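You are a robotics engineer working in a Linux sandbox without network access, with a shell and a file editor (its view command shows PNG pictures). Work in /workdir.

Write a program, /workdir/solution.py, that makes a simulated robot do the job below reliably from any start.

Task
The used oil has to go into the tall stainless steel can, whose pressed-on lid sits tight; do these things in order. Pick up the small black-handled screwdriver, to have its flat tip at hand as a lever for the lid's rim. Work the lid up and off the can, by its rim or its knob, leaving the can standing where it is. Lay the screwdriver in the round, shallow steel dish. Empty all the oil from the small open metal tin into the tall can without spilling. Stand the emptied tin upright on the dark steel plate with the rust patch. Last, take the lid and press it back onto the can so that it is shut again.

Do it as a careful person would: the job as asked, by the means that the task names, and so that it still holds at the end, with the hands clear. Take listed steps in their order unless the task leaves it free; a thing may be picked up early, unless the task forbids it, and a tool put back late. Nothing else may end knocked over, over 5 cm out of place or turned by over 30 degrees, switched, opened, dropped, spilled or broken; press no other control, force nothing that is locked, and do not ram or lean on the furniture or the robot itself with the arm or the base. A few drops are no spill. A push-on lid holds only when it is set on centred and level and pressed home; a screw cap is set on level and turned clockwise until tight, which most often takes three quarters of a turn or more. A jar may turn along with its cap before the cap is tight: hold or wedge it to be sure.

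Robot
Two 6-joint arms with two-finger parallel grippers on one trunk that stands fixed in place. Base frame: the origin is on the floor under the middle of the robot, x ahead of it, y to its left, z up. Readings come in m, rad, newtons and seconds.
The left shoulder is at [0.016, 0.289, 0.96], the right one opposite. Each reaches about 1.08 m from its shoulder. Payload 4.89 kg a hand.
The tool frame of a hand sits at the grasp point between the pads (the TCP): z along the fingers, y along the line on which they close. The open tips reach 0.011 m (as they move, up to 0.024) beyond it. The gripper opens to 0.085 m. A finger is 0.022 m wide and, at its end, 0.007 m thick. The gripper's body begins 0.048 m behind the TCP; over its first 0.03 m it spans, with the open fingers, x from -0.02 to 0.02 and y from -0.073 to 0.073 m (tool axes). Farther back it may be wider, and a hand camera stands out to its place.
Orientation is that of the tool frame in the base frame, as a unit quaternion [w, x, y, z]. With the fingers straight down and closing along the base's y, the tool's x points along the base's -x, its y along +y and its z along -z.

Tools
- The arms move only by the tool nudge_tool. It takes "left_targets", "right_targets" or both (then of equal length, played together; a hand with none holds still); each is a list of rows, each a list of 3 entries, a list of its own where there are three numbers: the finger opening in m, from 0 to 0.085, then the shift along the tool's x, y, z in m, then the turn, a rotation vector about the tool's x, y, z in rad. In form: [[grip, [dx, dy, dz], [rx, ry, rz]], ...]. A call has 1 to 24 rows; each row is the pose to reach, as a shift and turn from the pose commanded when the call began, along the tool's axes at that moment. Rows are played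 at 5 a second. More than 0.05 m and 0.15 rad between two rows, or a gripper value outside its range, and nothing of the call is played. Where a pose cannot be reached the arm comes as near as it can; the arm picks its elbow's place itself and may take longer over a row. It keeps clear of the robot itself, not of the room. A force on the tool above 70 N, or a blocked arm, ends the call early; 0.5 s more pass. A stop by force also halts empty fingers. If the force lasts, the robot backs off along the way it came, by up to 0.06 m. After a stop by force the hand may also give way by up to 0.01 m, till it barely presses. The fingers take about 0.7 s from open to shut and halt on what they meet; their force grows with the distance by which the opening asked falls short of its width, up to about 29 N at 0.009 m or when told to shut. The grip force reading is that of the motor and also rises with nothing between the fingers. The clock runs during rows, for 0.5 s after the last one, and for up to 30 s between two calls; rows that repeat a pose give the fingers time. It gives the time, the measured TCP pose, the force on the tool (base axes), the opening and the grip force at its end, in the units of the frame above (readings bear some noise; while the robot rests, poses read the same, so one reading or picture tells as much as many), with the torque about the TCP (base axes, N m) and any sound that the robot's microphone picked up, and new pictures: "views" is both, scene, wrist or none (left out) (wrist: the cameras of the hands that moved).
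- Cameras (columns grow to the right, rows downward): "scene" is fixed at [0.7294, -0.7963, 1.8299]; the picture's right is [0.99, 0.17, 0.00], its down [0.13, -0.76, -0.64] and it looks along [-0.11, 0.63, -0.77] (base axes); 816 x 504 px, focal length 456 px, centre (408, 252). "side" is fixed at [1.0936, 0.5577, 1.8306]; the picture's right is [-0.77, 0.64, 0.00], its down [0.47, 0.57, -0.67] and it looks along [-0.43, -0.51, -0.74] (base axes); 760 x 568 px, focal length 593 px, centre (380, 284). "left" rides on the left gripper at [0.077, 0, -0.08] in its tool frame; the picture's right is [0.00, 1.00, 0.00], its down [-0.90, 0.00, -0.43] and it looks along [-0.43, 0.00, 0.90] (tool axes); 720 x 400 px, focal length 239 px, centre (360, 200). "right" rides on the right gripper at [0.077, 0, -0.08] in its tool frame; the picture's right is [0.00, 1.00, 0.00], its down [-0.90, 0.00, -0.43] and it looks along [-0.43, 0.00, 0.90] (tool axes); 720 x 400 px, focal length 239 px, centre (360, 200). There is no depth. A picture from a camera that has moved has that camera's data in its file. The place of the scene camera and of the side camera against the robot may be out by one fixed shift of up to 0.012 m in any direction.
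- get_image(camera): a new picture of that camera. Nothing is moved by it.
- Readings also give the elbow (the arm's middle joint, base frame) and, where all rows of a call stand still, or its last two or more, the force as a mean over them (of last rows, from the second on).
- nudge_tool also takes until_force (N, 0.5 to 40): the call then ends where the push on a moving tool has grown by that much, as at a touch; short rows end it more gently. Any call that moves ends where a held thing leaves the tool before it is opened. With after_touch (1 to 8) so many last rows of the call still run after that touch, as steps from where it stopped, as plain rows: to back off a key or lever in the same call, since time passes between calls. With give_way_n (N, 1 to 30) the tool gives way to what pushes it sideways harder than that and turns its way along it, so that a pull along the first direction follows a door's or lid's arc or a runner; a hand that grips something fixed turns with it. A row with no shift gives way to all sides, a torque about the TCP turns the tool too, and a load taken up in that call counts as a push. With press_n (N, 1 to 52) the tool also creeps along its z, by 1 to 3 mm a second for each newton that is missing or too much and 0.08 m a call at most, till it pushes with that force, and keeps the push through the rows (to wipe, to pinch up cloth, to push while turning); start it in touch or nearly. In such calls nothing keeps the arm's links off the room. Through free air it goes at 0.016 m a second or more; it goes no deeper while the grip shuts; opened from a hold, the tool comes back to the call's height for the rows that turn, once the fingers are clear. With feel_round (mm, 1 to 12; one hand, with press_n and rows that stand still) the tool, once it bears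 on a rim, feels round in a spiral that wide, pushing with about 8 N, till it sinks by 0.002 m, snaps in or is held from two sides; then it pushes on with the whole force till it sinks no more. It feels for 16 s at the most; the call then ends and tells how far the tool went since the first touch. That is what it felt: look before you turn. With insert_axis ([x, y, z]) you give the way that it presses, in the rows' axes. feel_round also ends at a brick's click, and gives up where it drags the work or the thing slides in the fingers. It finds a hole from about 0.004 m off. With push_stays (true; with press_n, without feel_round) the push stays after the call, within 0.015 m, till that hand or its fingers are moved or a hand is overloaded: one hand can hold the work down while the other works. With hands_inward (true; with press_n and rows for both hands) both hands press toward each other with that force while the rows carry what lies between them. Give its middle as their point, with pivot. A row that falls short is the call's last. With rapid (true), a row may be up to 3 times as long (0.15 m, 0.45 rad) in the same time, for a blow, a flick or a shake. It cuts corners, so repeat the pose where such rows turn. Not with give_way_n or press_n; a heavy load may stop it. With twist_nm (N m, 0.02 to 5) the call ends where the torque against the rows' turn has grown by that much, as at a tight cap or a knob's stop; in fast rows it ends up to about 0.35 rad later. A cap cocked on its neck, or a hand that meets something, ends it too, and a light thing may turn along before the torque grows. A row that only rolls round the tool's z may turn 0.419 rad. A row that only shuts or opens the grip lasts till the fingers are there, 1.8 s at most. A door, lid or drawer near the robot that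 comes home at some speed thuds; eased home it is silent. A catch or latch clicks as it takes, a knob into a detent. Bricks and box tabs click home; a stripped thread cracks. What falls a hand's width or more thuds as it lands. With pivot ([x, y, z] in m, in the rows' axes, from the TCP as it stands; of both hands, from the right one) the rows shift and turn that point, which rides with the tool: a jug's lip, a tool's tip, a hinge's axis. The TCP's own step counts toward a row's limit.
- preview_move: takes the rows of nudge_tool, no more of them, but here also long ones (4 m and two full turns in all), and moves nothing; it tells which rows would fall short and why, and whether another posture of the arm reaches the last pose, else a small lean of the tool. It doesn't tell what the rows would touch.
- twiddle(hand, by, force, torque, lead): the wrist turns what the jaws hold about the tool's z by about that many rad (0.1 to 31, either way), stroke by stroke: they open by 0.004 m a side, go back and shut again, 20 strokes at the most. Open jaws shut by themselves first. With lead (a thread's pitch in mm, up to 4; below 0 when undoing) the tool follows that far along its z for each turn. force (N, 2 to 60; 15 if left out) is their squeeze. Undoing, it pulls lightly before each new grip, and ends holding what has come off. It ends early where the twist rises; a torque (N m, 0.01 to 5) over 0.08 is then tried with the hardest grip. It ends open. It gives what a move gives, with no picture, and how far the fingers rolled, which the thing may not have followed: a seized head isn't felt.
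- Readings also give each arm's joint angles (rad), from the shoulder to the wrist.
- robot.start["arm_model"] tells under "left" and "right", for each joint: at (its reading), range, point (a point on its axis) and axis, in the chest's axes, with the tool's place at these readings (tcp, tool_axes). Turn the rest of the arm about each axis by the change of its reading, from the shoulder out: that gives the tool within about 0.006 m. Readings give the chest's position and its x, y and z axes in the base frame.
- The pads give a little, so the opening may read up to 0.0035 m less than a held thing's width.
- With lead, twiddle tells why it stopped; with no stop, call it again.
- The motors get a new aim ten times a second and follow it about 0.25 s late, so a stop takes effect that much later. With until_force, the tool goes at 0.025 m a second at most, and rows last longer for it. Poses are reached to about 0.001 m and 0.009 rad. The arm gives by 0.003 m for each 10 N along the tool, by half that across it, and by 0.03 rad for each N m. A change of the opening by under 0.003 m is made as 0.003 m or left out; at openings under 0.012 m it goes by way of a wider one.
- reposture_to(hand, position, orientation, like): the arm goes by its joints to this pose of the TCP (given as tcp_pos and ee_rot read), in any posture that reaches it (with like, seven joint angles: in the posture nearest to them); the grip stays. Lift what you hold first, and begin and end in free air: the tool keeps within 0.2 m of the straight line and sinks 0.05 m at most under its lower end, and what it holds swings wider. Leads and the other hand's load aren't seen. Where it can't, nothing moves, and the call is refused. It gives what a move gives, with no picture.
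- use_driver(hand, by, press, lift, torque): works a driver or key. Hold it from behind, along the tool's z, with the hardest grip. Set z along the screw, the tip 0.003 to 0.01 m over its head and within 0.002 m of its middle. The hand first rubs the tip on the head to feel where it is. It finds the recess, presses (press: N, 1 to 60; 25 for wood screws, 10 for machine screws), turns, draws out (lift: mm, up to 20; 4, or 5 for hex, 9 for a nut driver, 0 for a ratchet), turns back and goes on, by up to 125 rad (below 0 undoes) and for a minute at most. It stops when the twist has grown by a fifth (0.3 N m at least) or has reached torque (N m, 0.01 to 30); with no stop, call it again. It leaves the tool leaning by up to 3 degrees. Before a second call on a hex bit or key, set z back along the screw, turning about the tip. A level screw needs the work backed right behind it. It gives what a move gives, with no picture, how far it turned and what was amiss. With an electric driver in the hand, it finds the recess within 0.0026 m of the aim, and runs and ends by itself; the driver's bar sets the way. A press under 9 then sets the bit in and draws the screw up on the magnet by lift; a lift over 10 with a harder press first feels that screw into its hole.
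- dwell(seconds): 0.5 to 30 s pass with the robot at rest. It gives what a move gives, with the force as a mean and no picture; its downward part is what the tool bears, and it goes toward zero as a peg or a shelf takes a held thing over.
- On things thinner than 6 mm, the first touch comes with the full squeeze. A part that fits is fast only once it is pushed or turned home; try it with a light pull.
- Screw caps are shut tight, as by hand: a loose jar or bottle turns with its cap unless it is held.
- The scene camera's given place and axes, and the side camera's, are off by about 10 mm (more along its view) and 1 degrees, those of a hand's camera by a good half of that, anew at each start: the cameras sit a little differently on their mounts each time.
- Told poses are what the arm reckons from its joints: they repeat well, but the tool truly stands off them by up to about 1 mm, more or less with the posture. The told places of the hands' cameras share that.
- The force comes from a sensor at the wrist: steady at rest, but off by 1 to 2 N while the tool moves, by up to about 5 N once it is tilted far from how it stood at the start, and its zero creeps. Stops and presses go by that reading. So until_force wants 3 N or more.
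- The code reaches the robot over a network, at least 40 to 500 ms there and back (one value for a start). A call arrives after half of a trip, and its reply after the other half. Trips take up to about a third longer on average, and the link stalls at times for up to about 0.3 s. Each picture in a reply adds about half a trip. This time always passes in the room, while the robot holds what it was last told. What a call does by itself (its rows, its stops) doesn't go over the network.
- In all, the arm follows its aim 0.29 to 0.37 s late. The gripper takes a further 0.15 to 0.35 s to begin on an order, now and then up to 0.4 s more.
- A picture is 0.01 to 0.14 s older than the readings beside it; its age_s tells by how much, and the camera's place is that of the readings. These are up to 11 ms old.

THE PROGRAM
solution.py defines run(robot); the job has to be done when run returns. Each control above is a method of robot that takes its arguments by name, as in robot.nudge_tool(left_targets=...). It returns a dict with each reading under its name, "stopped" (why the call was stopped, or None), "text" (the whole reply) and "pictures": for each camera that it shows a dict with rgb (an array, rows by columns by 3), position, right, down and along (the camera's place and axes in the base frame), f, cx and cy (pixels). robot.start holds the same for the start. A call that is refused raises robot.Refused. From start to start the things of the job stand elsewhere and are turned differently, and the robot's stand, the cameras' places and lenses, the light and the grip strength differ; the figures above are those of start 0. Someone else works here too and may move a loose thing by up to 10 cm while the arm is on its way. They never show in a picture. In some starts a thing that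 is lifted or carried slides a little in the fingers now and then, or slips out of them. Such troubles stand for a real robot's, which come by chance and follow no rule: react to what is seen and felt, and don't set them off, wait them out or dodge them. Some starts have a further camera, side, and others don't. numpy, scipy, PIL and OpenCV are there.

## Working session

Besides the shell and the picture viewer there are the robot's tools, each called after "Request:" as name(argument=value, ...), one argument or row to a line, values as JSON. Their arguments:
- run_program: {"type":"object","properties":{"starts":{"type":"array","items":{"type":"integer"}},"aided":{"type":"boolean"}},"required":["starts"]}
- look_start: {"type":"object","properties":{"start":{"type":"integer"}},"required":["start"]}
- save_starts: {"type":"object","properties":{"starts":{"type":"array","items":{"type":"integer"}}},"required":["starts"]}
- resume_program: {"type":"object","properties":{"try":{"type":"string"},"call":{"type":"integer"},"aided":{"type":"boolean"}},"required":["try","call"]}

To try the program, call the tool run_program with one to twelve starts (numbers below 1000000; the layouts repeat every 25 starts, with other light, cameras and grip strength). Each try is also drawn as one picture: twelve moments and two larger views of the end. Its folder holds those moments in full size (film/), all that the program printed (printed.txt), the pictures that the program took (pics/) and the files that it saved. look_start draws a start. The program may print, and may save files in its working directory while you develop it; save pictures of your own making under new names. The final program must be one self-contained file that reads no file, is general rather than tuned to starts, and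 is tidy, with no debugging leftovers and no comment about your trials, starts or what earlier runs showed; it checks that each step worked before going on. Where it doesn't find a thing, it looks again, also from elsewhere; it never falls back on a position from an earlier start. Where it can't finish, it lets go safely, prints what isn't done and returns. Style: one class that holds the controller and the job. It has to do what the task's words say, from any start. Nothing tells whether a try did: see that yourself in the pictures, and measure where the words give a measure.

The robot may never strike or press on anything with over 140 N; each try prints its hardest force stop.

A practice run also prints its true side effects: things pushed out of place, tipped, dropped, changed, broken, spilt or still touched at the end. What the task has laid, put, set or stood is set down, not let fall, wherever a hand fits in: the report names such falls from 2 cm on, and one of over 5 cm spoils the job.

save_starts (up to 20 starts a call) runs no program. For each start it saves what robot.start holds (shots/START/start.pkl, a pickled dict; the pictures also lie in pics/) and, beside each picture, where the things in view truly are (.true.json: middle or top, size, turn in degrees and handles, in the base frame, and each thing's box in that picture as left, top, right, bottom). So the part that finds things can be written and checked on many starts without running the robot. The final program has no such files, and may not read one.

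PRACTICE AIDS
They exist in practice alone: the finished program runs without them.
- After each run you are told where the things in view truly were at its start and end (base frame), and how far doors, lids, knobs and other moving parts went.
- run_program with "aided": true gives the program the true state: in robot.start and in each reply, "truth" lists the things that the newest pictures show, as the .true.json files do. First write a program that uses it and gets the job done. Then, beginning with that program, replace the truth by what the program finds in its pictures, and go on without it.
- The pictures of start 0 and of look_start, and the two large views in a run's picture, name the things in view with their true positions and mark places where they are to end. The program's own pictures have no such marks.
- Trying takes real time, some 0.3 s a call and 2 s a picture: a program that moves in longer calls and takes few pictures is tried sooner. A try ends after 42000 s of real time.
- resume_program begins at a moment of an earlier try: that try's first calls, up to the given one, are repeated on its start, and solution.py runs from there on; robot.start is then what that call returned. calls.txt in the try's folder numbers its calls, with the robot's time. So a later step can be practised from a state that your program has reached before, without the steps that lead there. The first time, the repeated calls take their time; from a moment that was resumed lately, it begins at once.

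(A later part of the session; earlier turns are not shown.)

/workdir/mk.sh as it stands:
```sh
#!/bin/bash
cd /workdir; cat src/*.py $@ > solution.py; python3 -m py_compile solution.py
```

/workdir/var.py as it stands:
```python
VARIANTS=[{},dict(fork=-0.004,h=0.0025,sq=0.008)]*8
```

```bash
cd /workdir && for s in 19 24 116; do echo == $s; grep '>>>' runs/072_start$s/log.txt | cut -c1-200 | tail -8; done; awk '$1>574 && $1<760' runs/072_start19/log.txt | grep -v see | cut -c1-200 | head -90
```

```text
== 19
514.9 >>> ok {} L1 r3 pop top 0/2/1 relax lift 5/7/1 88.0
563.7 >>> ok {'fork': -0.004, 'h': 0.0025, 'sq': 0.008} L1 r3 pop top 0/3/2 relax lift 4/8/3 89.0
611.5 >>> ok {} L1 r3 pop top 0/2/1 relax lift 5/7/1 89.0
660.7 >>> ok {'fork': -0.004, 'h': 0.0025, 'sq': 0.008} L1 r3 pop top 1/2/1 relax lift 6/7/1 89.0
708.7 >>> ok {} L1 r3 pop top 0/2/1 relax lift 5/7/1 89.0
773.9 >>> ok {'fork': -0.004, 'h': 0.0025, 'sq': 0.008} L1 r3 pop top 0/3/2 relax snap lift 0/7/7 L2 r3 pop top 1/3/3 relax lift 4/9/4 89.0
822.7 >>> ok {} L1 r3 pop top 1/2/1 relax lift 4/7/2 89.0
871.5 >>> ok {'fork': -0.004, 'h': 0.0025, 'sq': 0.008} L1 r3 pop top 0/3/2 relax lift 5/8/2 89.0
== 24
483.8 >>> ok {} L1 r3 pop top 1/2/1 relax lift 5/7/1 86.0
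529.1 >>> ok {'fork': -0.004, 'h': 0.0025, 'sq': 0.008} L1 r3 pop top 1/2/1 relax lift 5/7/1 87.0
573.6 >>> ok {} L1 r3 pop top 0/2/1 relax lift 5/6/1 88.0
618.7 >>> ok {'fork': -0.004, 'h': 0.0025, 'sq': 0.008} L1 r3 pop top 0/3/2 relax lift 5/7/3 88.0
694.3 >>> FAIL {} L1 r3 pop top 0/2/1 relax snap lift 0/7/6 L2 r3 r11 0/2/1 relax lift 1/2/1 L3 r3 r11 0/3/2 relax lift 1/3/2 88.0
756.9 >>> FAIL {'fork': -0.004, 'h': 0.0025, 'sq': 0.008} L1 r3 r11 0/3/2 relax lift 0/3/2 L2 r3 r11 0/4/3 relax lift 0/4/3 L3 r3 r11 1/5/3 relax lift 0/5/4 88.0
818.6 >>> FAIL {} L1 r3 r11 1/2/1 relax lift 1/2/1 L2 r3 r11 0/3/2 relax lift 0/3/2 L3 r3 r11 0/4/3 relax lift 0/4/3 87.0
881.1 >>> FAIL {'fork': -0.004, 'h': 0.0025, 'sq': 0.008} L1 r3 r11 0/3/2 relax lift 0/3/2 L2 r3 r11 0/4/3 relax lift 0/4/3 L3 r3 r11 1/4/3 relax lift 1/5/3 87.0
== 116
460.2 >>> ok {} L1 r3 pop top 0/1/1 relax lift 5/7/1 111.0
505.1 >>> ok {'fork': -0.004, 'h': 0.0025, 'sq': 0.008} L1 r3 pop top 0/3/2 relax lift 5/7/2 111.0
549.2 >>> ok {} L1 r3 pop top 0/2/1 relax lift 5/7/1 111.0
594.2 >>> ok {'fork': -0.004, 'h': 0.0025, 'sq': 0.008} L1 r3 pop top 0/3/2 relax lift 5/8/2 112.0
638.6 >>> ok {} L1 r3 pop top 1/1/0 relax lift 5/7/1 113.0
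683.9 >>> ok {'fork': -0.004, 'h': 0.0025, 'sq': 0.008} L1 r3 pop top 0/3/2 relax lift 5/8/2 113.0
728.5 >>> ok {} L1 r3 pop top 0/2/1 relax lift 6/7/1 112.0
773.8 >>> ok {'fork': -0.004, 'h': 0.0025, 'sq': 0.008} L1 r3 pop top 0/3/2 relax lift 5/8/2 111.0
575.8     ['heard: snap']
593.6 lever rim 1.0411 drv in tool [-2.2 -0.5 18.5] 120.0 65 [1.02, 1.044] tip [-48.5   0.   18.5]
595.9 r u -55.5 v  0.8 z 1035.9 e  0.0  0.0 F  -0.5   0.4   0.8 | l u  48.2 v  0.4 z 1032.1 e  0.0  0.0 F   1.4  -0.4   0.2 | gap 12.8
597.3 r u -55.7 v  0.5 z 1041.1 e -0.2 -1.3 F  -0.6  -0.1  -2.8 | l u  48.1 v  0.3 z 1032.1 e -0.1  0.0 F   1.2  -0.2   0.9 | gap 12.8
598.9 r u -56.7 v -0.1 z 1041.5 e -7.7 -0.7 F -17.9  -1.0  -1.5 | l u  46.8 v -0.4 z 1031.7 e  5.5  1.7 F  18.0   1.0   3.3 | gap 12.8
598.9     ['heard: pop']
600.5 r u -56.3 v -0.1 z 1040.7 e -7.3 -1.1 F -18.2  -0.9  -1.3 | l u  46.9 v -0.4 z 1031.7 e  5.6  1.7 F  18.0   0.9   3.3 | gap 12.8
602.1 r u -56.5 v -0.5 z 1040.5 e -7.4 -1.6 F -17.2  -0.8  -2.4 | l u  47.1 v -0.7 z 1031.7 e  5.8  1.7 F  18.6   1.0   3.4 | gap 12.8
605.2 r u -56.7 v -0.5 z 1047.5 e -0.6  0.0 F  -0.8   0.1  -0.5 | l u  47.4 v -0.9 z 1032.0 e -0.7  0.0 F  -0.2   0.0   0.3 | gap 12.8
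606.6 r u -56.3 v  0.3 z 1051.7 e -0.3 -0.7 F  -0.9  -0.2  -0.7 | l u  47.7 v -1.0 z 1032.1 e -0.4  0.1 F   0.3   0.4  -0.1 | gap 12.8
609.3 r u -56.3 v  0.1 z 1034.7 e  0.0 -0.1 F  -0.0  -0.1   0.6 | l u  47.9 v -1.0 z 1031.9 e -0.2 -0.1 F   1.0   0.7   0.3 | gap 12.8
610.3 r u -63.7 v  0.7 z 1034.9 e -0.4  0.1 F   0.6   0.4   0.8 | l u  55.1 v -0.8 z 1031.8 e  0.0 -0.2 F  -0.1  -0.3   0.2 | gap 12.8
611.5 >>> ok {} L1 r3 pop top 0/2/1 relax lift 5/7/1 89.0
619.0     Fz left -0.9
623.7     ['heard: snap']
641.5 lever rim 1.0408 drv in tool [-2.1 -0.7 18.6] 120.0 65 [1.02, 1.044] tip [-48.5   0.   18.5]
642.9 r u -67.4 v  0.1 z 1035.7 e -0.4  0.3 F  -0.3   0.5   0.1 | l u  58.7 v  0.0 z 1027.7 e -0.3 -0.3 F  -0.2  -0.1  -0.4 | gap 12.8
644.8 r u -56.6 v  0.3 z 1035.7 e  0.0  0.0 F  -0.7   1.1  -0.2 | l u  47.2 v  0.3 z 1028.5 e  0.0  0.0 F   1.2  -0.3  -0.8 | gap 12.8
646.2 r u -56.3 v -0.3 z 1041.8 e  0.2 -1.4 F  -0.0   0.6  -3.3 | l u  47.2 v  0.2 z 1028.5 e -0.0  0.0 F   1.0  -0.5   0.0 | gap 12.8
647.9 r u -57.5 v -0.9 z 1042.3 e -8.6 -0.6 F -20.5  -0.7  -1.9 | l u  45.4 v -0.5 z 1028.1 e  6.2  2.1 F  20.8   1.6   2.5 | gap 12.8
647.9     ['heard: pop']
649.5 r u -56.9 v -0.7 z 1041.5 e -7.9 -1.3 F -20.1  -0.9  -1.8 | l u  45.7 v -0.4 z 1028.1 e  6.4  2.1 F  21.8   1.9   2.4 | gap 12.8
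651.1 r u -57.0 v -1.0 z 1042.4 e -7.8 -0.1 F -19.0   0.2  -2.2 | l u  46.1 v -0.8 z 1028.0 e  6.9  2.0 F  21.1   0.6   3.2 | gap 12.8
654.2 r u -56.4 v -0.6 z 1048.1 e -0.0 -0.0 F  -1.1   0.1  -0.7 | l u  47.0 v -0.7 z 1027.7 e -0.1 -0.3 F  -0.0  -0.1  -0.5 | gap 12.8
655.6 r u -56.5 v -0.8 z 1052.7 e -0.1 -0.4 F  -0.8   0.1  -0.5 | l u  47.0 v -0.9 z 1027.9 e -0.1 -0.1 F  -0.0  -0.7  -0.3 | gap 12.8
658.5 r u -56.3 v -0.6 z 1034.1 e  0.3 -0.7 F  -1.2   0.3   0.7 | l u  47.5 v -0.9 z 1027.9 e  0.3 -0.1 F   1.4  -0.5  -1.0 | gap 12.8
659.5 r u -63.2 v -0.8 z 1034.1 e  0.3 -0.6 F  -0.1   0.4   0.2 | l u  53.7 v -0.5 z 1027.7 e -0.5 -0.3 F  -0.3  -0.5  -0.2 | gap 12.8
660.7 >>> ok {'fork': -0.004, 'h': 0.0025, 'sq': 0.008} L1 r3 pop top 1/2/1 relax lift 6/7/1 89.0
668.0     Fz left -1.1
672.7     ['heard: snap']
690.6 lever rim 1.0413 drv in tool [-2.  -0.8 19.1] 119.0 64 [1.02, 1.044] tip [-48.5   0.   18.5]
693.0 r u -55.1 v -0.6 z 1035.8 e  0.0  0.0 F  -0.6  -0.2   0.6 | l u  48.3 v -0.7 z 1032.5 e  0.0  0.0 F   0.8  -0.8  -0.1 | gap 12.8
694.4 r u -55.1 v -0.4 z 1041.9 e -0.1 -0.8 F   0.1   0.2  -3.3 | l u  48.3 v -0.7 z 1032.1 e  0.0 -0.4 F   0.7  -0.4  -0.5 | gap 12.8
696.0 r u -56.2 v -0.5 z 1042.1 e -7.9 -0.3 F -17.8   0.4  -2.6 | l u  46.9 v -1.1 z 1031.7 e  5.6  1.7 F  18.8   0.6   2.8 | gap 12.8
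696.0     ['heard: pop']
697.7 r u -56.2 v -0.4 z 1041.1 e -7.7 -1.2 F -17.5  -1.2  -2.7 | l u  46.8 v -1.0 z 1031.6 e  5.5  1.6 F  18.2   0.5   2.0 | gap 12.8
699.3 r u -56.4 v -0.6 z 1041.0 e -7.8 -1.3 F -16.4  -0.7  -3.3 | l u  46.7 v -1.2 z 1031.6 e  5.4  1.6 F  17.8   0.5   2.8 | gap 12.8
702.4 r u -56.3 v  0.8 z 1047.6 e -0.4 -0.2 F  -1.0  -0.3   0.0 | l u  47.5 v -0.4 z 1031.1 e -0.2 -0.9 F  -0.0  -0.4  -0.4 | gap 12.8
703.8 r u -56.0 v  0.9 z 1052.2 e -0.1 -0.7 F  -0.2  -0.5  -0.9 | l u  47.6 v -0.4 z 1031.3 e -0.1 -0.7 F  -0.1  -0.4  -0.1 | gap 12.8
706.5 r u -55.9 v  1.7 z 1035.1 e -0.0 -0.3 F  -0.4   0.0   0.6 | l u  47.8 v -0.4 z 1031.4 e  0.1 -0.6 F   0.8  -0.4   0.3 | gap 12.8
707.5 r u -63.0 v  1.3 z 1034.7 e -0.1 -0.6 F   0.2  -0.2   0.3 | l u  54.2 v -1.3 z 1031.1 e -0.5 -0.9 F  -0.5  -0.1   0.2 | gap 12.8
708.7 >>> ok {} L1 r3 pop top 0/2/1 relax lift 5/7/1 89.0
716.0     Fz left -0.3
720.7     ['heard: snap']
738.5 lever rim 1.0413 drv in tool [-1.7 -1.  19. ] 119.0 64 [1.02, 1.043] tip [-48.5   0.   18.5]
739.8 r u -66.8 v -0.0 z 1035.5 e  0.1 -0.2 F  -0.3   0.1  -0.3 | l u  58.4 v -1.0 z 1028.1 e -0.6  0.1 F  -0.1  -0.5   0.3 | gap 12.8
741.8 r u -56.1 v  0.5 z 1035.5 e  0.0  0.0 F  -0.9   0.3  -0.6 | l u  47.6 v -0.9 z 1028.3 e  0.0  0.0 F   1.1   0.1  -0.7 | gap 12.8
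743.2 r u -56.3 v  0.4 z 1042.9 e -0.2 -0.8 F  -0.2   0.4  -3.8 | l u  47.5 v -1.0 z 1028.3 e -0.0  0.0 F   0.6   0.1  -0.5 | gap 12.8
744.8 r u -57.0 v -0.3 z 1042.9 e -8.5 -0.3 F -19.2  -0.1  -3.3 | l u  46.0 v -2.1 z 1027.8 e  6.4  1.8 F  20.8   1.6   3.3 | gap 12.8
744.8     ['heard: pop']
746.4 r u -56.7 v -0.4 z 1042.7 e -7.9 -0.5 F -19.4  -0.4  -3.3 | l u  46.1 v -2.2 z 1027.8 e  6.6  1.8 F  21.5   1.4   3.0 | gap 12.8
748.0 r u -56.8 v -0.8 z 1042.7 e -8.1 -0.5 F -18.6  -0.1  -3.6 | l u  46.0 v -2.4 z 1028.0 e  6.5  2.0 F  20.3   1.0   3.3 | gap 12.8
748.0     ['heard: snap']
751.1 r u -55.8 v -0.0 z 1048.0 e  0.5 -0.7 F   0.7   0.2  -3.9 | l u  47.2 v -2.3 z 1027.9 e  0.2 -0.1 F   0.5   0.2  -0.4 | gap 12.8
752.5 r u -56.1 v -0.5 z 1053.3 e  0.2 -0.3 F   0.5   0.1  -4.1 | l u  47.2 v -2.5 z 1027.8 e  0.2 -0.2 F   0.4   0.3  -0.7 | gap 12.8
755.2 r u -55.9 v -0.8 z 1035.9 e  0.3  0.3 F  -1.1   0.7  -0.2 | l u  47.6 v -2.6 z 1027.9 e  0.6 -0.1 F   1.7   0.0  -1.3 | gap 12.8
756.2 r u -62.9 v -1.2 z 1035.7 e  0.2  0.2 F  -0.0   0.6  -0.9 | l u  54.1 v -2.3 z 1028.0 e  0.0  0.0 F  -0.5  -0.1  -0.3 | gap 12.8
756.2 lever rim 1.0413 drv in tool [-1.7 -0.8 19.2] 119.0 64 [1.02, 1.043] tip [-48.5   0.   18.5]
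758.1 r u -56.6 v -0.6 z 1035.1 e  0.0  0.0 F  -0.9  -0.4  -0.1 | l u  46.8 v -2.8 z 1027.5 e  0.0  0.0 F   1.2  -0.3   0.0 | gap 12.8
759.5 r u -56.6 v -1.2 z 1044.8 e  0.0 -0.1 F   0.3   0.2  -2.9 | l u  46.8 v -2.9 z 1027.6 e -0.0  0.1 F   0.9  -0.2  -0.3 | gap 12.8
```

```bash
cd /workdir && awk '$1>574 && $1<760' runs/072_start24/log.txt | grep -v see | cut -c1-170 | head -70
```

```text
580.4     Fz left 0.3
585.0     ['heard: snap']
601.5 lever rim 1.0419 drv in tool [-8.  -0.1 18.3] 119.0 65 [1.021, 1.044] tip [-48.5   0.   18.5]
602.5 r u -66.6 v  0.2 z 1036.2 e  0.3  0.0 F  -0.2  -0.1   0.1 | l u  59.0 v  0.7 z 1027.9 e -0.0 -0.1 F  -0.1  -0.6   0.6 | gap 12.7
604.2 r u -58.2 v  1.1 z 1036.0 e  0.0  0.0 F  -0.8   0.1   0.0 | l u  50.7 v -0.0 z 1027.7 e  0.0  0.0 F   0.5  -0.9  -0.1 | gap 12.7
605.6 r u -58.3 v  0.5 z 1043.9 e -0.1 -0.5 F   0.4  -0.0  -3.1 | l u  50.7 v -0.0 z 1027.8 e  0.0  0.1 F  -0.2  -0.5   0.1 | gap 12.7
607.1 r u -59.1 v -0.4 z 1044.2 e -8.4  0.1 F -17.2  -0.6  -2.5 | l u  49.0 v -1.1 z 1027.6 e  6.4  1.6 F  18.6   1.0   1.5 | gap 12.7
607.1     ['heard: pop']
608.6 r u -59.2 v -0.5 z 1044.4 e -8.4  0.4 F -16.7  -0.3  -2.0 | l u  49.0 v -1.1 z 1027.6 e  6.3  1.6 F  18.0   0.7   1.3 | gap 12.7
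610.1 r u -59.1 v -0.9 z 1044.7 e -8.1  0.7 F -17.8  -0.2  -1.0 | l u  49.2 v -1.2 z 1027.6 e  6.5  1.6 F  18.0   0.8   1.7 | gap 12.7
612.9 r u -58.8 v -0.5 z 1049.6 e -0.2  0.0 F  -1.6   0.1  -0.5 | l u  49.7 v -0.9 z 1029.0 e -0.5  1.0 F   0.7   0.3  -0.4 | gap 12.7
614.2 r u -59.1 v -0.6 z 1054.1 e -0.6 -0.4 F  -0.8  -0.2  -0.6 | l u  49.7 v -1.0 z 1029.0 e -0.5  1.0 F   0.6  -0.1   0.4 | gap 12.7
616.6 r u -58.8 v -1.1 z 1035.8 e  0.4 -0.1 F   0.1   0.1   0.2 | l u  50.2 v -1.0 z 1028.9 e -0.0  0.9 F   1.5  -0.0   0.2 | gap 12.7
617.5 r u -66.2 v -1.1 z 1036.0 e  0.0  0.2 F   0.1   0.2  -0.1 | l u  56.6 v -0.5 z 1028.8 e -0.6  0.8 F  -0.0  -0.1   0.3 | gap 12.7
618.7 >>> ok {'fork': -0.004, 'h': 0.0025, 'sq': 0.008} L1 r3 pop top 0/3/2 relax lift 5/7/3 88.0
625.5     Fz left -0.2
631.0     ['heard: snap']
647.7 lever rim 1.0417 drv in tool [-7.6  0.5 18.9] 119.0 65 [1.021, 1.044] tip [-48.5   0.   18.5]
649.5 r u -58.3 v -0.2 z 1035.8 e  0.0  0.0 F   0.4   0.2   0.0 | l u  50.6 v -0.2 z 1032.4 e  0.0  0.0 F   1.6   0.5  -0.2 | gap 12.7
650.9 r u -58.5 v -0.3 z 1042.0 e -0.1 -0.8 F   0.1   0.9  -3.5 | l u  50.6 v -0.2 z 1032.4 e -0.1  0.0 F   1.2  -0.2  -0.1 | gap 12.7
652.4 r u -59.6 v -1.0 z 1042.3 e -8.0 -0.4 F -15.4   0.2  -3.8 | l u  49.0 v -0.7 z 1032.1 e  5.3  2.1 F  17.1   0.9   3.1 | gap 12.7
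652.4     ['heard: pop']
653.9 r u -59.5 v -0.5 z 1042.4 e -7.9 -0.5 F -15.8  -0.2  -2.9 | l u  49.0 v -0.6 z 1032.0 e  5.4  2.0 F  17.1   0.8   2.4 | gap 12.7
655.4 r u -59.3 v -0.8 z 1042.8 e -7.5  0.2 F -17.0  -0.1  -2.2 | l u  49.2 v -0.7 z 1032.1 e  5.6  2.1 F  17.9   1.2   2.7 | gap 12.7
655.4     ['heard: snap']
658.2 r u -58.8 v  0.3 z 1048.1 e -0.2 -0.1 F   0.7  -0.2  -3.1 | l u  50.2 v -0.3 z 1032.4 e -0.1  0.4 F   0.6   0.3   0.1 | gap 12.7
659.5 r u -59.0 v -0.4 z 1052.3 e -0.3 -0.8 F   0.7  -0.2  -3.1 | l u  50.2 v -0.5 z 1032.3 e -0.0  0.3 F   0.8   0.2   0.0 | gap 12.7
662.0 r u -59.1 v -0.3 z 1036.1 e -0.1  0.4 F   0.5   0.1   0.4 | l u  50.5 v -0.5 z 1032.3 e  0.3  0.3 F   1.2   0.2  -0.3 | gap 12.7
663.0 r u -66.0 v -0.4 z 1035.5 e -0.0 -0.2 F   0.6   0.1  -0.4 | l u  56.8 v -0.1 z 1032.4 e -0.4  0.4 F   0.2  -0.0  -0.4 | gap 12.7
663.0 lever rim 1.0417 drv in tool [-7.5  0.1 18.2] 119.0 65 [1.02, 1.043] tip [-48.5   0.   18.5]
664.8 r u -59.0 v -0.5 z 1035.6 e  0.0  0.0 F  -0.4  -0.1   0.4 | l u  49.8 v -0.6 z 1032.6 e  0.0  0.0 F   1.0   0.2  -0.1 | gap 12.7
666.1 r u -59.5 v -0.7 z 1043.6 e -0.5 -1.0 F  -0.7   0.0  -2.8 | l u  49.7 v -0.6 z 1032.7 e -0.1  0.1 F   0.8   0.4   0.2 | gap 12.7
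667.6 r u -60.1 v -1.5 z 1043.6 e -8.4 -0.5 F -17.6   0.1  -3.4 | l u  48.3 v -1.1 z 1031.9 e  6.1  1.9 F  18.6   1.8   5.7 | gap 12.7
669.1 r u -60.2 v -1.1 z 1043.2 e -8.5 -0.7 F -18.1  -0.6  -3.7 | l u  47.9 v -1.2 z 1031.8 e  5.8  1.8 F  19.2   0.9   5.2 | gap 12.7
670.6 r u -59.8 v -1.3 z 1043.4 e -8.0 -0.4 F -18.7  -0.3  -3.4 | l u  48.1 v -1.3 z 1031.9 e  6.0  1.9 F  19.9   1.4   5.7 | gap 12.7
673.4 r u -59.4 v -0.6 z 1044.0 e -0.1 -0.5 F  -0.8   0.4  -2.4 | l u  49.2 v -0.7 z 1031.7 e  0.2 -0.3 F   1.1  -0.3   0.5 | gap 12.7
674.8 r u -59.6 v -0.8 z 1044.2 e -0.3 -0.3 F  -0.8   0.4  -2.5 | l u  49.2 v -0.7 z 1031.7 e  0.1 -0.3 F   0.6   0.2  -0.5 | gap 12.7
677.2 r u -59.7 v -0.5 z 1035.8 e -0.1  0.1 F  -0.7   0.3   0.6 | l u  49.3 v -0.7 z 1031.9 e  0.2 -0.1 F   1.4   0.1  -0.1 | gap 12.7
678.1 r u -66.8 v -0.4 z 1035.3 e -0.3 -0.3 F  -0.0  -0.4   0.5 | l u  55.5 v -0.4 z 1031.8 e -0.6 -0.2 F   0.6   0.0  -0.1 | gap 12.7
678.1 lever rim 1.0417 drv in tool [-7.  -0.2 18.2] 119.0 64 [1.02, 1.043] tip [-48.5   0.   18.5]
679.8 r u -59.8 v -0.7 z 1035.8 e  0.0  0.0 F  -0.1   0.4   0.3 | l u  48.7 v -1.2 z 1031.7 e  0.0  0.0 F   0.5   0.1   0.2 | gap 12.7
681.1 r u -60.4 v -0.5 z 1044.9 e -0.6 -1.1 F  -0.4   0.5  -3.5 | l u  48.7 v -1.2 z 1031.8 e  0.0  0.1 F   0.4  -0.0   0.7 | gap 12.7
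682.6 r u -61.2 v -1.1 z 1045.6 e -9.4 -0.2 F -19.2  -0.3  -3.2 | l u  47.0 v -1.7 z 1031.3 e  6.7  1.3 F  19.3   1.7   3.7 | gap 12.7
684.2 r u -60.5 v -1.2 z 1045.4 e -8.7 -0.5 F -19.7   0.1  -2.6 | l u  47.3 v -1.8 z 1031.3 e  7.0  1.3 F  20.1   1.7   3.4 | gap 12.7
685.7 r u -61.0 v -1.7 z 1045.6 e -9.0  0.1 F -19.2  -0.1  -2.6 | l u  47.2 v -1.9 z 1031.4 e  6.9  1.4 F  19.2   1.2   3.9 | gap 12.7
688.5 r u -60.6 v -1.0 z 1046.4 e -0.2  0.2 F  -0.9   0.7  -2.1 | l u  48.3 v -1.5 z 1031.6 e  0.1 -0.4 F  -0.3  -0.2   0.8 | gap 12.7
689.8 r u -60.9 v -1.0 z 1046.1 e -0.5 -0.0 F  -1.0   0.5  -1.4 | l u  48.3 v -1.5 z 1031.6 e  0.1 -0.4 F  -0.3   0.1   0.3 | gap 12.7
692.2 r u -61.0 v -0.7 z 1036.0 e -0.1  0.2 F  -0.1   0.9  -0.2 | l u  48.6 v -1.6 z 1031.6 e  0.4 -0.4 F   0.6   0.1   0.1 | gap 12.7
693.1 r u -67.9 v -0.6 z 1035.8 e  0.0  0.0 F  -0.1   0.4  -0.2 | l u  55.0 v -1.1 z 1031.5 e -0.2 -0.5 F  -0.5  -0.1   0.6 | gap 12.7
694.3 >>> FAIL {} L1 r3 pop top 0/2/1 relax snap lift 0/7/6 L2 r3 r11 0/2/1 relax lift 1/2/1 L3 r3 r11 0/3/2 relax lift 1/3/2 88.0
709.5 lever rim 1.0434 drv in tool [-7.3 -0.  18.6] 118.0 65 [1.023, 1.046] tip [-48.5   0.   18.5]
710.5 r u -67.4 v  0.2 z 1038.1 e -0.4  0.5 F  -0.2  -0.1  -0.1 | l u  59.3 v  0.7 z 1028.5 e  0.3  0.5 F   0.3   0.1   0.5 | gap 12.7
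712.2 r u -58.7 v -0.3 z 1037.8 e  0.0  0.0 F  -0.2   0.0  -0.2 | l u  49.8 v -0.2 z 1028.2 e  0.0  0.0 F   0.7   0.2  -0.2 | gap 12.7
713.6 r u -58.8 v -0.3 z 1044.9 e -0.1 -1.1 F   0.3   0.4  -3.5 | l u  50.6 v  0.6 z 1028.3 e  0.9  0.1 F   0.3   0.1   0.0 | gap 12.7
715.2 r u -59.6 v -0.8 z 1045.5 e -8.6 -0.3 F -16.9  -0.3  -1.8 | l u  48.3 v -0.7 z 1027.9 e  6.6  1.9 F  17.7   1.4   3.2 | gap 12.7
716.7 r u -59.7 v -1.3 z 1045.5 e -8.6 -0.3 F -17.6   0.6  -1.4 | l u  48.0 v -0.9 z 1027.9 e  6.2  1.9 F  18.7   1.0   2.7 | gap 12.7
718.2 r u -59.4 v -1.2 z 1045.4 e -8.3 -0.3 F -18.4   0.6  -1.8 | l u  48.2 v -1.0 z 1027.9 e  6.4  1.9 F  19.8   0.6   3.3 | gap 12.7
721.0 r u -58.5 v -0.6 z 1046.0 e  0.4 -0.1 F  -1.2   0.1  -1.3 | l u  49.7 v -0.6 z 1028.2 e  0.5  0.2 F   0.7   0.5  -0.3 | gap 12.7
722.3 r u -58.9 v -0.5 z 1045.7 e -0.0 -0.4 F  -0.9   0.3  -0.7 | l u  49.6 v -0.6 z 1028.3 e  0.4  0.3 F   0.3   0.6   0.1 | gap 12.7
724.8 r u -59.0 v -0.1 z 1037.3 e  0.0 -0.2 F  -0.4   0.3   0.3 | l u  49.8 v -0.5 z 1028.3 e  0.6  0.3 F   1.4   0.0  -0.1 | gap 12.7
725.7 r u -65.5 v -0.2 z 1037.0 e  0.5 -0.7 F   0.5  -0.2   0.0 | l u  56.5 v -0.1 z 1028.3 e  0.3  0.3 F  -0.2   0.2  -0.6 | gap 12.7
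725.7 lever rim 1.0434 drv in tool [-6.9  0.4 18.1] 118.0 65 [1.021, 1.044] tip [-48.5   0.   18.5]
727.4 r u -59.6 v -0.5 z 1037.4 e  0.0  0.0 F  -1.4   0.2   0.2 | l u  49.4 v -0.9 z 1028.0 e  0.0  0.0 F   0.5   0.1   0.6 | gap 12.7
728.7 r u -59.3 v -0.3 z 1046.7 e  0.1 -0.7 F   0.2   0.3  -3.3 | l u  49.5 v -0.8 z 1028.0 e  0.1  0.0 F   0.8   0.1   0.3 | gap 12.7
730.2 r u -60.0 v -1.3 z 1047.1 e -8.8  0.0 F -19.2   0.1  -1.9 | l u  47.7 v -1.4 z 1027.8 e  7.0  1.8 F  20.1   1.7   3.5 | gap 12.7
731.7 r u -59.4 v -1.3 z 1047.1 e -8.1 -0.1 F -19.5  -0.3  -2.6 | l u  47.9 v -1.4 z 1027.9 e  7.2  1.9 F  21.6   1.8   3.9 | gap 12.7
733.3 r u -59.6 v -1.5 z 1047.4 e -8.1  0.4 F -19.8  -0.1  -1.9 | l u  48.0 v -1.5 z 1027.9 e  7.3  1.9 F  21.8   1.8   3.7 | gap 12.7
736.1 r u -59.0 v -0.9 z 1047.9 e -0.0  0.4 F  -1.4   0.8  -1.8 | l u  49.2 v -1.3 z 1027.8 e  0.2 -0.2 F   1.4   0.7   1.1 | gap 12.7
737.5 r u -59.2 v -0.8 z 1047.7 e -0.2  0.2 F  -1.5   0.6  -1.0 | l u  49.1 v -1.2 z 1027.8 e  0.1 -0.2 F   0.9   0.5   0.9 | gap 12.7
739.9 r u -58.8 v  0.1 z 1037.5 e  0.4  0.1 F  -1.3   0.4   0.4 | l u  49.6 v -1.2 z 1027.7 e  0.6 -0.3 F   2.8   1.0  -0.4 | gap 12.7
```

```bash
cd /workdir && echo "VARIANTS=[dict(sq=x) for x in (0.002,0.004,0.010,0.013,0.016,0.003,0.005,0.010,0.013,0.016)]" > var.py; ./mk.sh dev1.py var.py dev8.py
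```

```text
(no output)
```

Request:
run_program(
  starts=[24,136],
  aided=true,
)

```text
start 24: the program ran to its end; ended at 589 s after 389 calls; force stops 0; side effects: small driver is still touched; picture: runs/073_start24/film.png
truly, at the start (base frame, m): small screwdriver middle [0.648, -0.086, 0.886], turned 116.0 degrees; stainless rag can middle [0.804, 0.091, 0.971], turned 78.0 degrees; steel parts dish middle [0.62, -0.516, 0.901], turned 86.0 degrees; open oil tin middle [0.602, 0.088, 0.901], turned 156.0 degrees; rusty steel plate middle [0.604, 0.451, 0.885], turned 57.0 degrees; rag can lid middle [0.804, 0.091, 1.064], turned 78.0 degrees
truly, at the end (base frame, m): small screwdriver middle [0.75, -0.484, 1.085], turned 0.0 degrees; stainless rag can middle [0.839, 0.068, 0.971], turned 91.0 degrees; steel parts dish middle [0.62, -0.516, 0.901], turned 86.0 degrees; open oil tin middle [0.602, 0.088, 0.901], turned 156.0 degrees; rusty steel plate middle [0.604, 0.451, 0.885], turned 57.0 degrees; rag can lid middle [0.839, 0.068, 1.064], turned 90.0 degrees; medium buffing disc middle [0.872, -0.335, 0.885], turned -90.0 degrees; fine buffing disc middle [0.922, -0.375, 0.885], turned -90.0 degrees; tarnished steel bar middle [0.965, -0.48, 0.889], turned -82.0 degrees; chalk jar lid middle [0.843, -0.729, 0.933], turned -90.0 degrees; chalk dust jar middle [0.843, -0.729, 0.909], turned -90.0 degrees; aluminium workpiece middle [0.53, -0.765, 1.023], turned -90.0 degrees; tarnished brass block middle [0.995, -0.315, 0.89], turned -128.0 degrees; coarse buffing disc middle [0.895, -0.225, 0.885], turned -90.0 degrees; hardwood riser block middle [1.07, -0.47, 0.914], turned -95.0 degrees; vice jaw middle [0.518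, -0.763, 0.955], slid to -0.0004 (shut -0.036, open 0.07)
truly, parts that move: lamp lower arm turns from -10 (shut) to 14 (open) degrees: -0 at the start, -0 to -0 on the way, -0 at the end; vice jaw slides from -36 (shut) to 70 (open) mm: -0.4 at the start, -0.4 to -0.4 on the way, -0.4 at the end

start 136: the program ran to its end; ended at 645 s after 331 calls; force stops 0; side effects: small driver is still touched; picture: runs/073_start136/film.png
truly, at the start (base frame, m): small screwdriver middle [0.701, -0.187, 0.886], turned -60.0 degrees; stainless rag can middle [0.736, -0.017, 0.971], turned 35.0 degrees; steel parts dish middle [0.744, -0.345, 0.901], turned 11.0 degrees; open oil tin middle [0.696, 0.154, 0.901], turned 155.0 degrees; rusty steel plate middle [0.749, 0.507, 0.885], turned -95.0 degrees; rag can lid middle [0.736, -0.017, 1.064], turned 35.0 degrees
truly, at the end (base frame, m): small screwdriver middle [0.829, -0.166, 1.029], turned 75.0 degrees; stainless rag can middle [0.762, -0.041, 0.971], turned 41.0 degrees; steel parts dish middle [0.744, -0.345, 0.901], turned 11.0 degrees; open oil tin middle [0.696, 0.154, 0.901], turned 155.0 degrees; rusty steel plate middle [0.749, 0.507, 0.885], turned -95.0 degrees; rag can lid middle [0.762, -0.041, 1.065], turned 39.0 degrees; coarse buffing disc middle [0.945, -0.175, 0.885], turned -90.0 degrees; medium buffing disc middle [0.922, -0.285, 0.885], turned -90.0 degrees; rough steel block middle [0.93, -0.01, 0.895], turned -90.0 degrees; fine buffing disc middle [0.972, -0.325, 0.885], turned -90.0 degrees; tarnished copper bar middle [1.045, -0.188, 0.888], turned -33.0 degrees; tarnished brass block middle [1.045, -0.265, 0.89], turned -128.0 degrees; tarnished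 steel bar middle [1.015, -0.43, 0.889], turned -82.0 degrees; bright steel plate middle [0.925, 0.325, 0.886], turned -101.0 degrees; plastic rinsing cup middle [1.105, 0.07, 0.918], turned -90.0 degrees; safety goggles middle [1.225, -0.23, 0.917], turned -114.0 degrees
truly, parts that move: vice jaw slides from -36 (shut) to 70 (open) mm: -0.4 at the start, -0.4 to -0.4 on the way, -0.4 at the end; vice handle turns from 0 (shut) to 360 (open) degrees: -39.4 at the start, -39.4 to -39.4 on the way, -39.4 at the end; vice tommy bar slides from 0 (shut) to 132 (open) mm: -0 at the start, -0 to -0 on the way, -0 at the end; lamp lower arm turns from -10 (shut) to 14 (open) degrees: -0 at the start, -0 to -0 on the way, -0 at the end
```

```bash
cd /workdir; for s in 24 136; do echo == $s; grep '>>>' runs/073_start$s/log.txt | cut -c1-200; done
```

```text
== 24
124.7 >>> FAIL {'sq': 0.002} L1 r3 r11 0/1/1 relax lift 1/1/1 L2 r3 r11 0/2/2 relax lift 0/2/2 L3 r3 r11 0/3/3 relax lift 0/3/3 82.0
187.9 >>> ok {'sq': 0.004} L1 r3 r11 0/1/1 relax lift 1/2/1 L2 r3 r11 0/2/2 relax lift 0/2/2 L3 r3 r11 pop top 0/4/3 relax lift 4/8/3 83.0
231.8 >>> ok {'sq': 0.01} L1 r3 pop top 0/2/1 relax lift 5/7/1 84.0
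275.9 >>> ok {'sq': 0.013} L1 r3 pop top 0/1/1 relax lift 5/6/1 85.0
320.6 >>> ok {'sq': 0.016} L1 pop r3 top 2/0/0 relax lift 5/5/0 86.0
394.9 >>> FAIL {'sq': 0.003} L1 r3 r11 1/3/3 relax lift 0/3/3 L2 r3 r11 0/3/3 relax lift 0/3/3 L3 r3 r11 0/4/4 relax lift 0/4/4 90.0
441.6 >>> ok {'sq': 0.005} L1 r3 r11 0/2/2 relax lift 0/3/3 L2 r3 pop top 3/3/1 relax lift 6/8/1 91.0
517.5 >>> ok {'sq': 0.01} L1 r3 r11 0/2/2 relax lift 0/2/2 L2 r3 r11 0/4/4 relax lift 0/4/4 L3 r3 r11 pop top -1/9/8 relax lift 2/11/9 91.0
558.2 >>> ERR the blade did not find the lid {'sq': 0.013}  91.0
588.8 >>> ERR the blade did not find the lid {'sq': 0.016}  91.0
== 136
159.8 >>> FAIL {'sq': 0.002} L1 r3 r11 0/1/1 relax lift 1/1/1 L2 r3 r11 0/2/2 relax lift 0/2/2 L3 r3 r11 0/2/2 relax lift 0/3/3 37.0
236.9 >>> FAIL {'sq': 0.004} L1 r3 pop top snap 0/2/1 relax lift 0/2/1 L2 r3 r11 -1/2/2 relax lift 0/2/2 L3 r3 r11 0/3/2 relax lift 0/3/3 40.0
277.1 >>> ok {'sq': 0.01} L1 r3 r11 pop top 1/2/1 relax lift 5/7/3 41.0
331.3 >>> ok {'sq': 0.013} L1 r3 pop top 0/1/1 relax lift 5/7/1 40.0
387.1 >>> ok {'sq': 0.016} L1 r3 pop top 1/1/1 relax lift 5/7/1 41.0
483.8 >>> ok {'sq': 0.003} L1 r3 r11 0/0/0 relax lift 0/0/0 L2 r3 r11 0/0/0 relax lift 0/1/1 L3 r3 r11 pop top 2/2/0 relax lift 7/8/0 42.0
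531.4 >>> ERR the blade did not find the lid {'sq': 0.005}  42.0
565.8 >>> ERR the blade did not find the lid {'sq': 0.01}  42.0
600.5 >>> ERR the blade did not find the lid {'sq': 0.013}  42.0
645.0 >>> ok {'sq': 0.016} L1 r3 r11 pop top 3/5/3 relax lift 5/7/2 41.0
```

```bash
cd /workdir && awk '$1>440' runs/073_start24/log.txt | cut -c1-170 | head -70
```

```text
440.5 r u -61.1 v -0.8 z 1041.4 e -0.1 -0.4 F  -0.0  -0.1  -0.4 | l u  51.1 v -0.4 z 1031.3 e -0.6 -0.7 F  -0.2   0.0   0.1 | gap 12.7
441.6 >>> ok {'sq': 0.005} L1 r3 r11 0/2/2 relax lift 0/3/3 L2 r3 pop top 3/3/1 relax lift 6/8/1 91.0
448.6     Fz left -0.4
453.0     ['heard: snap']
461.0 see 18 lid [0.8258 0.0811 1.042 ] 0.0 score 0.47 err [-0.2  1.1] 
469.2 lever rim 1.0481 drv in tool [-0.9  0.1 17.9] 99.0 61 [1.026, 1.05] tip [-48.5  -0.   18.5]
471.4 r u -54.5 v -0.2 z 1042.2 e  0.0  0.0 F  -0.6  -0.1  -0.1 | l u  44.8 v  0.0 z 1031.3 e  0.0  0.0 F   1.0  -0.7  -0.5 | gap 12.7
472.7 r u -54.8 v -0.2 z 1048.6 e -0.2 -0.7 F  -0.3   0.2  -3.5 | l u  44.9 v -0.0 z 1031.5 e  0.1  0.2 F   1.1  -0.1  -0.3 | gap 12.7
474.2 r u -53.8 v -1.0 z 1050.3 e -8.8  1.3 F -18.0   3.1  -0.5 | l u  41.0 v -2.7 z 1030.9 e  6.3  0.9 F  16.7  -1.3  -1.0 | gap 12.7
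475.7 r u -51.3 v -0.3 z 1049.6 e -6.3  0.7 F -13.2   3.6  -2.8 | l u  39.7 v -3.0 z 1031.3 e  4.9  1.3 F  13.7  -2.9   0.0 | gap 12.7
477.2 r u -50.5 v -0.6 z 1048.9 e -5.4 -0.2 F -12.1   2.9  -3.2 | l u  39.2 v -2.8 z 1031.7 e  4.5  1.7 F  12.1  -2.8   0.7 | gap 12.7
480.1 r u -49.8 v -0.3 z 1050.1 e  0.2  0.5 F  -2.3   0.9  -1.0 | l u  41.1 v -3.3 z 1032.5 e  0.8  0.5 F   1.3  -0.6  -0.4 | gap 12.7
481.4 r u -50.0 v -0.4 z 1049.9 e  0.1  0.4 F  -2.3   0.5  -0.6 | l u  41.0 v -3.2 z 1032.5 e  0.7  0.5 F   1.0  -0.3   0.4 | gap 12.7
483.8 r u -51.1 v -0.8 z 1043.0 e -1.1  0.9 F  -3.3  -2.0   1.8 | l u  41.6 v -2.7 z 1032.3 e  1.4  0.3 F   3.6   1.0  -0.8 | gap 12.7
484.7 r u -56.9 v -0.0 z 1041.9 e  0.1 -0.2 F   0.3   0.4  -0.4 | l u  47.2 v -3.2 z 1032.3 e -0.1  0.3 F  -1.1   0.2   0.1 | gap 12.7
484.7 lever rim 1.0481 drv in tool [ 0.6  0.2 17.4] 85.0 66 [1.021, 1.054] tip [-48.5  -0.   18.5]
486.3 r u -51.7 v -0.5 z 1041.6 e  0.0  0.0 F  -0.6  -0.7   0.3 | l u  41.3 v -2.8 z 1032.8 e  0.0  0.0 F   2.1   0.2  -0.4 | gap 12.7
487.6 r u -51.6 v -0.3 z 1051.5 e  0.1  0.4 F  -0.6  -0.2  -0.7 | l u  41.6 v -3.2 z 1032.3 e  0.2 -0.5 F   1.6   0.2  -0.1 | gap 12.7
489.3 r u -44.8 v -1.4 z 1051.8 e -3.4  0.8 F  -9.5  -2.3  -0.7 | l u  35.3 v -3.5 z 1031.7 e  4.7  1.7 F  12.6   1.8   5.2 | gap 12.7
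490.8 r u -44.2 v -1.1 z 1050.1 e -3.1 -1.0 F  -7.3  -1.1  -4.2 | l u  33.9 v -3.6 z 1031.5 e  3.3  1.5 F   9.6   0.7   4.2 | gap 12.7
492.3 r u -44.1 v -1.0 z 1050.8 e -3.0 -0.4 F  -8.3  -0.5  -2.8 | l u  34.5 v -4.0 z 1031.5 e  3.9  1.5 F  10.6  -0.0   3.5 | gap 12.7
495.1 r u -43.5 v -0.9 z 1051.9 e  0.4  0.6 F  -1.1  -0.4  -0.6 | l u  35.7 v -4.1 z 1030.9 e  0.2 -1.1 F   0.7  -0.3   0.1 | gap 12.7
496.4 r u -43.7 v -0.9 z 1051.8 e  0.3  0.5 F  -1.2  -0.0  -0.6 | l u  35.9 v -4.2 z 1031.0 e  0.4 -1.0 F   0.7  -0.3   0.1 | gap 12.7
498.9 r u -44.1 v -1.2 z 1043.0 e -0.3  0.6 F  -2.4  -2.1   1.3 | l u  36.2 v -3.9 z 1031.0 e  0.7 -1.0 F   1.7   1.0  -0.3 | gap 12.7
499.8 r u -50.5 v -1.1 z 1042.4 e  0.2  0.1 F   0.1  -0.4   0.0 | l u  42.5 v -4.4 z 1031.5 e -0.1 -0.5 F   0.4  -0.3  -0.2 | gap 12.7
499.8 lever rim 1.0481 drv in tool [ 0.4  0.6 17.2] 67.0 75 [1.019, 1.058] tip [-48.5  -0.   18.5]
501.4 r u -43.7 v -1.3 z 1042.7 e  0.0  0.0 F  -0.8   0.1   0.2 | l u  36.3 v -3.5 z 1030.9 e  0.0  0.0 F   1.3   1.2   0.1 | gap 12.7
502.7 r u -43.9 v -0.8 z 1052.2 e -0.3 -0.6 F  -0.7   0.2  -0.6 | l u  36.5 v -3.6 z 1031.0 e  0.2  0.1 F   0.8   1.0   0.1 | gap 12.7
504.2 r u -45.3 v -3.3 z 1051.9 e-12.4  0.0 F -24.6  -3.8  -1.3 | l u  32.6 v -5.7 z 1031.0 e  7.7  1.0 F  24.6   4.6  -1.6 | gap 12.7
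505.8 r u -43.8 v -2.7 z 1052.8 e-11.0  0.4 F -22.6  -2.3  -1.0 | l u  32.8 v -5.9 z 1031.9 e  7.9  1.9 F  24.4   3.7   1.3 | gap 12.7
505.8     ['heard: pop']
507.3 r u -42.5 v -2.6 z 1053.8 e -9.9  1.2 F -20.7  -1.9   1.1 | l u  32.6 v -5.9 z 1032.3 e  7.7  2.3 F  23.0   2.7   1.3 | gap 12.7
508.8 r u -42.9 v -2.6 z 1054.5 e-10.2  1.9 F -21.5  -2.2   2.1 | l u  32.8 v -5.9 z 1032.2 e  7.9  2.2 F  23.5   2.9   1.1 | gap 12.7
511.8 r u -43.3 v -1.1 z 1058.0 e -0.9  0.4 F  -2.5   0.2   0.0 | l u  33.7 v -6.5 z 1032.5 e -0.2  0.5 F   2.5  -0.4  -1.3 | gap 12.7
513.1 r u -43.3 v -1.0 z 1061.9 e -0.8 -0.7 F  -1.2   0.3  -0.4 | l u  33.4 v -6.3 z 1032.9 e -0.4  0.9 F   0.4  -0.3   0.2 | gap 12.7
515.5 r u -44.6 v -0.8 z 1042.6 e -1.4  0.5 F  -4.1  -1.8   1.7 | l u  34.2 v -5.8 z 1032.5 e  0.4  0.5 F   3.2   2.5  -1.1 | gap 12.7
516.4 r u -50.7 v -0.2 z 1041.9 e -0.5 -0.3 F   0.0   0.2   0.4 | l u  40.5 v -6.8 z 1032.5 e -0.3  0.5 F   0.2  -0.1   0.0 | gap 12.7
517.5 >>> ok {'sq': 0.01} L1 r3 r11 0/2/2 relax lift 0/2/2 L2 r3 r11 0/4/4 relax lift 0/4/4 L3 r3 r11 pop top -1/9/8 relax lift 2/11/9 91.0
524.0     Fz left -0.6
528.4     ['heard: snap']
537.2 see 19 lid [0.8379 0.0685 1.042 ] 0.0 score 0.49 err [-1.1  0.5] 
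558.2 >>> ERR the blade did not find the lid {'sq': 0.013}  91.0
568.0 see 20 lid [0.8379 0.0688 1.042 ] 0.0 score 0.43 err [-1.1  0.8] 
588.8 >>> ERR the blade did not find the lid {'sq': 0.016}  91.0
```

```bash
cd /workdir && grep -E "lever rim|>>>|took|see |let go" runs/073_start136/log.txt | cut -c1-170 | head -90; grep -E "lever rim" runs/073_start24/log.txt | cut -c1-170
```

```text
36.0 see 9 lid [ 0.7359 -0.0153  1.042 ] 0.0 score 0.32 err [-0.1  1.7] 
36.0 see 9 tin [0.6957 0.1551 0.88  ] 0.0 score 0.60 err [-0.3  1.1] 
36.0 see 9 dish [ 0.7453 -0.3449  0.88  ] 0.0 score 0.51 err [1.3 0.1] 
36.0 see 9 plate [0.7463 0.5065 0.88  ] 86.0 score 0.50 err [-2.7 -0.5] 
36.0 see 9 screwdriver [ 0.6937 -0.1717  0.88  ] 299.0 score 0.45 err [0.9 1. ] -1
63.7 see 10 screwdriver [ 0.6929 -0.1727  0.88  ] 298.0 score 0.56 err [ 0.1 -0. ] -2
73.6 took screwdriver [ 0.6977 -0.1797  0.9051] [-0. -0. -1.] 0.0129 F0 -0.4
90.4 see 11 lid [ 0.735  -0.0162  1.042 ] 0.0 score 0.31 err [-1.   0.8] 
100.8 lever rim 1.0421 drv in tool [-7.3  0.7 18.3] 120.0 65 [1.02, 1.044] tip [-48.5  -0.   18.5]
120.3 lever rim 1.0421 drv in tool [-6.5  1.  18.1] 120.0 65 [1.02, 1.044] tip [-48.5  -0.   18.5]
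139.3 lever rim 1.0421 drv in tool [-7.2  1.3 18.2] 120.0 65 [1.021, 1.044] tip [-48.5  -0.   18.5]
159.8 >>> FAIL {'sq': 0.002} L1 r3 r11 0/1/1 relax lift 1/1/1 L2 r3 r11 0/2/2 relax lift 0/2/2 L3 r3 r11 0/2/2 relax lift 0/3/3 37.0
167.3 see 12 lid [ 0.7355 -0.0158  1.042 ] 0.0 score 0.35 err [-1.5  1.2] 
177.7 lever rim 1.0421 drv in tool [-7.7  0.4 17.7] 120.0 65 [1.021, 1.045] tip [-48.5  -0.   18.5]
197.1 lever rim 1.0421 drv in tool [-7.2  0.8 18.1] 120.0 65 [1.02, 1.044] tip [-48.5  -0.   18.5]
216.3 lever rim 1.0421 drv in tool [-6.5  0.6 17.9] 120.0 65 [1.02, 1.044] tip [-48.5  -0.   18.5]
236.9 >>> FAIL {'sq': 0.004} L1 r3 pop top snap 0/2/1 relax lift 0/2/1 L2 r3 r11 -1/2/2 relax lift 0/2/2 L3 r3 r11 0/3/2 relax lift 0/3/3 40.0
244.4 see 13 lid [ 0.7389 -0.0154  1.042 ] 0.0 score 0.34 err [-1.1  1.6] 
254.6 lever rim 1.0426 drv in tool [-7.4  0.8 18.2] 120.0 65 [1.021, 1.045] tip [-48.5  -0.   18.5]
277.1 >>> ok {'sq': 0.01} L1 r3 r11 pop top 1/2/1 relax lift 5/7/3 41.0
300.1 see 14 lid [ 0.7411 -0.0155  1.042 ] 0.0 score 0.35 err [-0.9  1.5] 
310.4 lever rim 1.0423 drv in tool [-6.6  0.5 17.9] 120.0 65 [1.021, 1.044] tip [-48.5  -0.   18.5]
331.3 >>> ok {'sq': 0.013} L1 r3 pop top 0/1/1 relax lift 5/7/1 40.0
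356.1 see 15 lid [ 0.7437 -0.0177  1.042 ] 0.0 score 0.37 err [-1.3  1.3] 
366.3 lever rim 1.0427 drv in tool [-5.7  1.  18.9] 119.0 65 [1.02, 1.044] tip [-48.5  -0.   18.5]
387.1 >>> ok {'sq': 0.016} L1 r3 pop top 1/1/1 relax lift 5/7/1 41.0
411.8 see 16 lid [ 0.7496 -0.0221  1.042 ] 0.0 score 0.36 err [-1.4  0.9] 
422.0 lever rim 1.0407 drv in tool [ 3.5  1.2 18.7] 108.0 62 [1.021, 1.039] tip [-48.5  -0.   18.5]
441.8 lever rim 1.0407 drv in tool [ 4.3  0.9 18.7] 108.0 61 [1.02, 1.038] tip [-48.5  -0.   18.5]
461.0 lever rim 1.0407 drv in tool [ 4.4  0.7 18.2] 108.0 62 [1.02, 1.038] tip [-48.5  -0.   18.5]
483.8 >>> ok {'sq': 0.003} L1 r3 r11 0/0/0 relax lift 0/0/0 L2 r3 r11 0/0/0 relax lift 0/1/1 L3 r3 r11 pop top 2/2/0 relax lift 7/8/0 42.0
507.3 see 17 lid [ 0.7532 -0.0267  1.042 ] 0.0 score 0.36 err [-0.8  1.3] 
531.4 >>> ERR the blade did not find the lid {'sq': 0.005}  42.0
542.2 see 18 lid [ 0.753  -0.0266  1.042 ] 0.0 score 0.35 err [-1.   1.4] 
565.8 >>> ERR the blade did not find the lid {'sq': 0.01}  42.0
576.5 see 19 lid [ 0.7529 -0.0261  1.042 ] 0.0 score 0.35 err [-1.1  0.9] 
600.5 >>> ERR the blade did not find the lid {'sq': 0.013}  42.0
611.3 see 20 lid [ 0.7529 -0.0261  1.042 ] 0.0 score 0.36 err [-1.1  0.9] 
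621.5 lever rim 1.0394 drv in tool [ 4.5  1.3 18.6] 111.0 64 [1.019, 1.038] tip [-48.5  -0.   18.5]
645.0 >>> ok {'sq': 0.016} L1 r3 r11 pop top 3/5/3 relax lift 5/7/2 41.0
78.2 lever rim 1.0418 drv in tool [-8.6  0.  18.3] 120.0 65 [1.021, 1.045] tip [-48.5  -0.   18.5]
93.5 lever rim 1.0418 drv in tool [-8.4  0.8 18.4] 120.0 65 [1.021, 1.044] tip [-48.5  -0.   18.5]
108.5 lever rim 1.0418 drv in tool [-7.6  0.8 18.6] 120.0 65 [1.019, 1.043] tip [-48.5  -0.   18.5]
139.9 lever rim 1.0418 drv in tool [-8.4  0.3 19. ] 120.0 65 [1.02, 1.044] tip [-48.5  -0.   18.5]
154.9 lever rim 1.0418 drv in tool [-8.3  0.7 18.6] 120.0 65 [1.021, 1.044] tip [-48.5  -0.   18.5]
170.0 lever rim 1.0418 drv in tool [-7.5  0.1 18.6] 120.0 65 [1.02, 1.044] tip [-48.5  -0.   18.5]
215.6 lever rim 1.0419 drv in tool [-7.8  0.7 18.8] 120.0 65 [1.02, 1.045] tip [-48.5  -0.   18.5]
259.5 lever rim 1.0419 drv in tool [-7.9  0.3 18.5] 119.0 65 [1.021, 1.045] tip [-48.5  -0.   18.5]
303.9 lever rim 1.0429 drv in tool [-6.3  0.4 19.1] 116.0 63 [1.022, 1.044] tip [-48.5  -0.   18.5]
348.2 lever rim 1.0474 drv in tool [-0.7  0.5 19.2] 100.0 61 [1.026, 1.049] tip [-48.5  -0.   18.5]
363.7 lever rim 1.0474 drv in tool [-0.8  0.7 18.6] 100.0 61 [1.026, 1.049] tip [-48.5  -0.   18.5]
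378.7 lever rim 1.0474 drv in tool [-0.6  0.1 18.3] 100.0 60 [1.025, 1.048] tip [-48.5  -0.   18.5]
409.6 lever rim 1.0476 drv in tool [-0.8 -0.1 18.5] 100.0 60 [1.026, 1.049] tip [-48.5  -0.   18.5]
425.3 lever rim 1.0476 drv in tool [ 0.   0.5 18.7] 100.0 61 [1.026, 1.049] tip [-48.5  -0.   18.5]
469.2 lever rim 1.0481 drv in tool [-0.9  0.1 17.9] 99.0 61 [1.026, 1.05] tip [-48.5  -0.   18.5]
484.7 lever rim 1.0481 drv in tool [ 0.6  0.2 17.4] 85.0 66 [1.021, 1.054] tip [-48.5  -0.   18.5]
499.8 lever rim 1.0481 drv in tool [ 0.4  0.6 17.2] 67.0 75 [1.019, 1.058] tip [-48.5  -0.   18.5]
```

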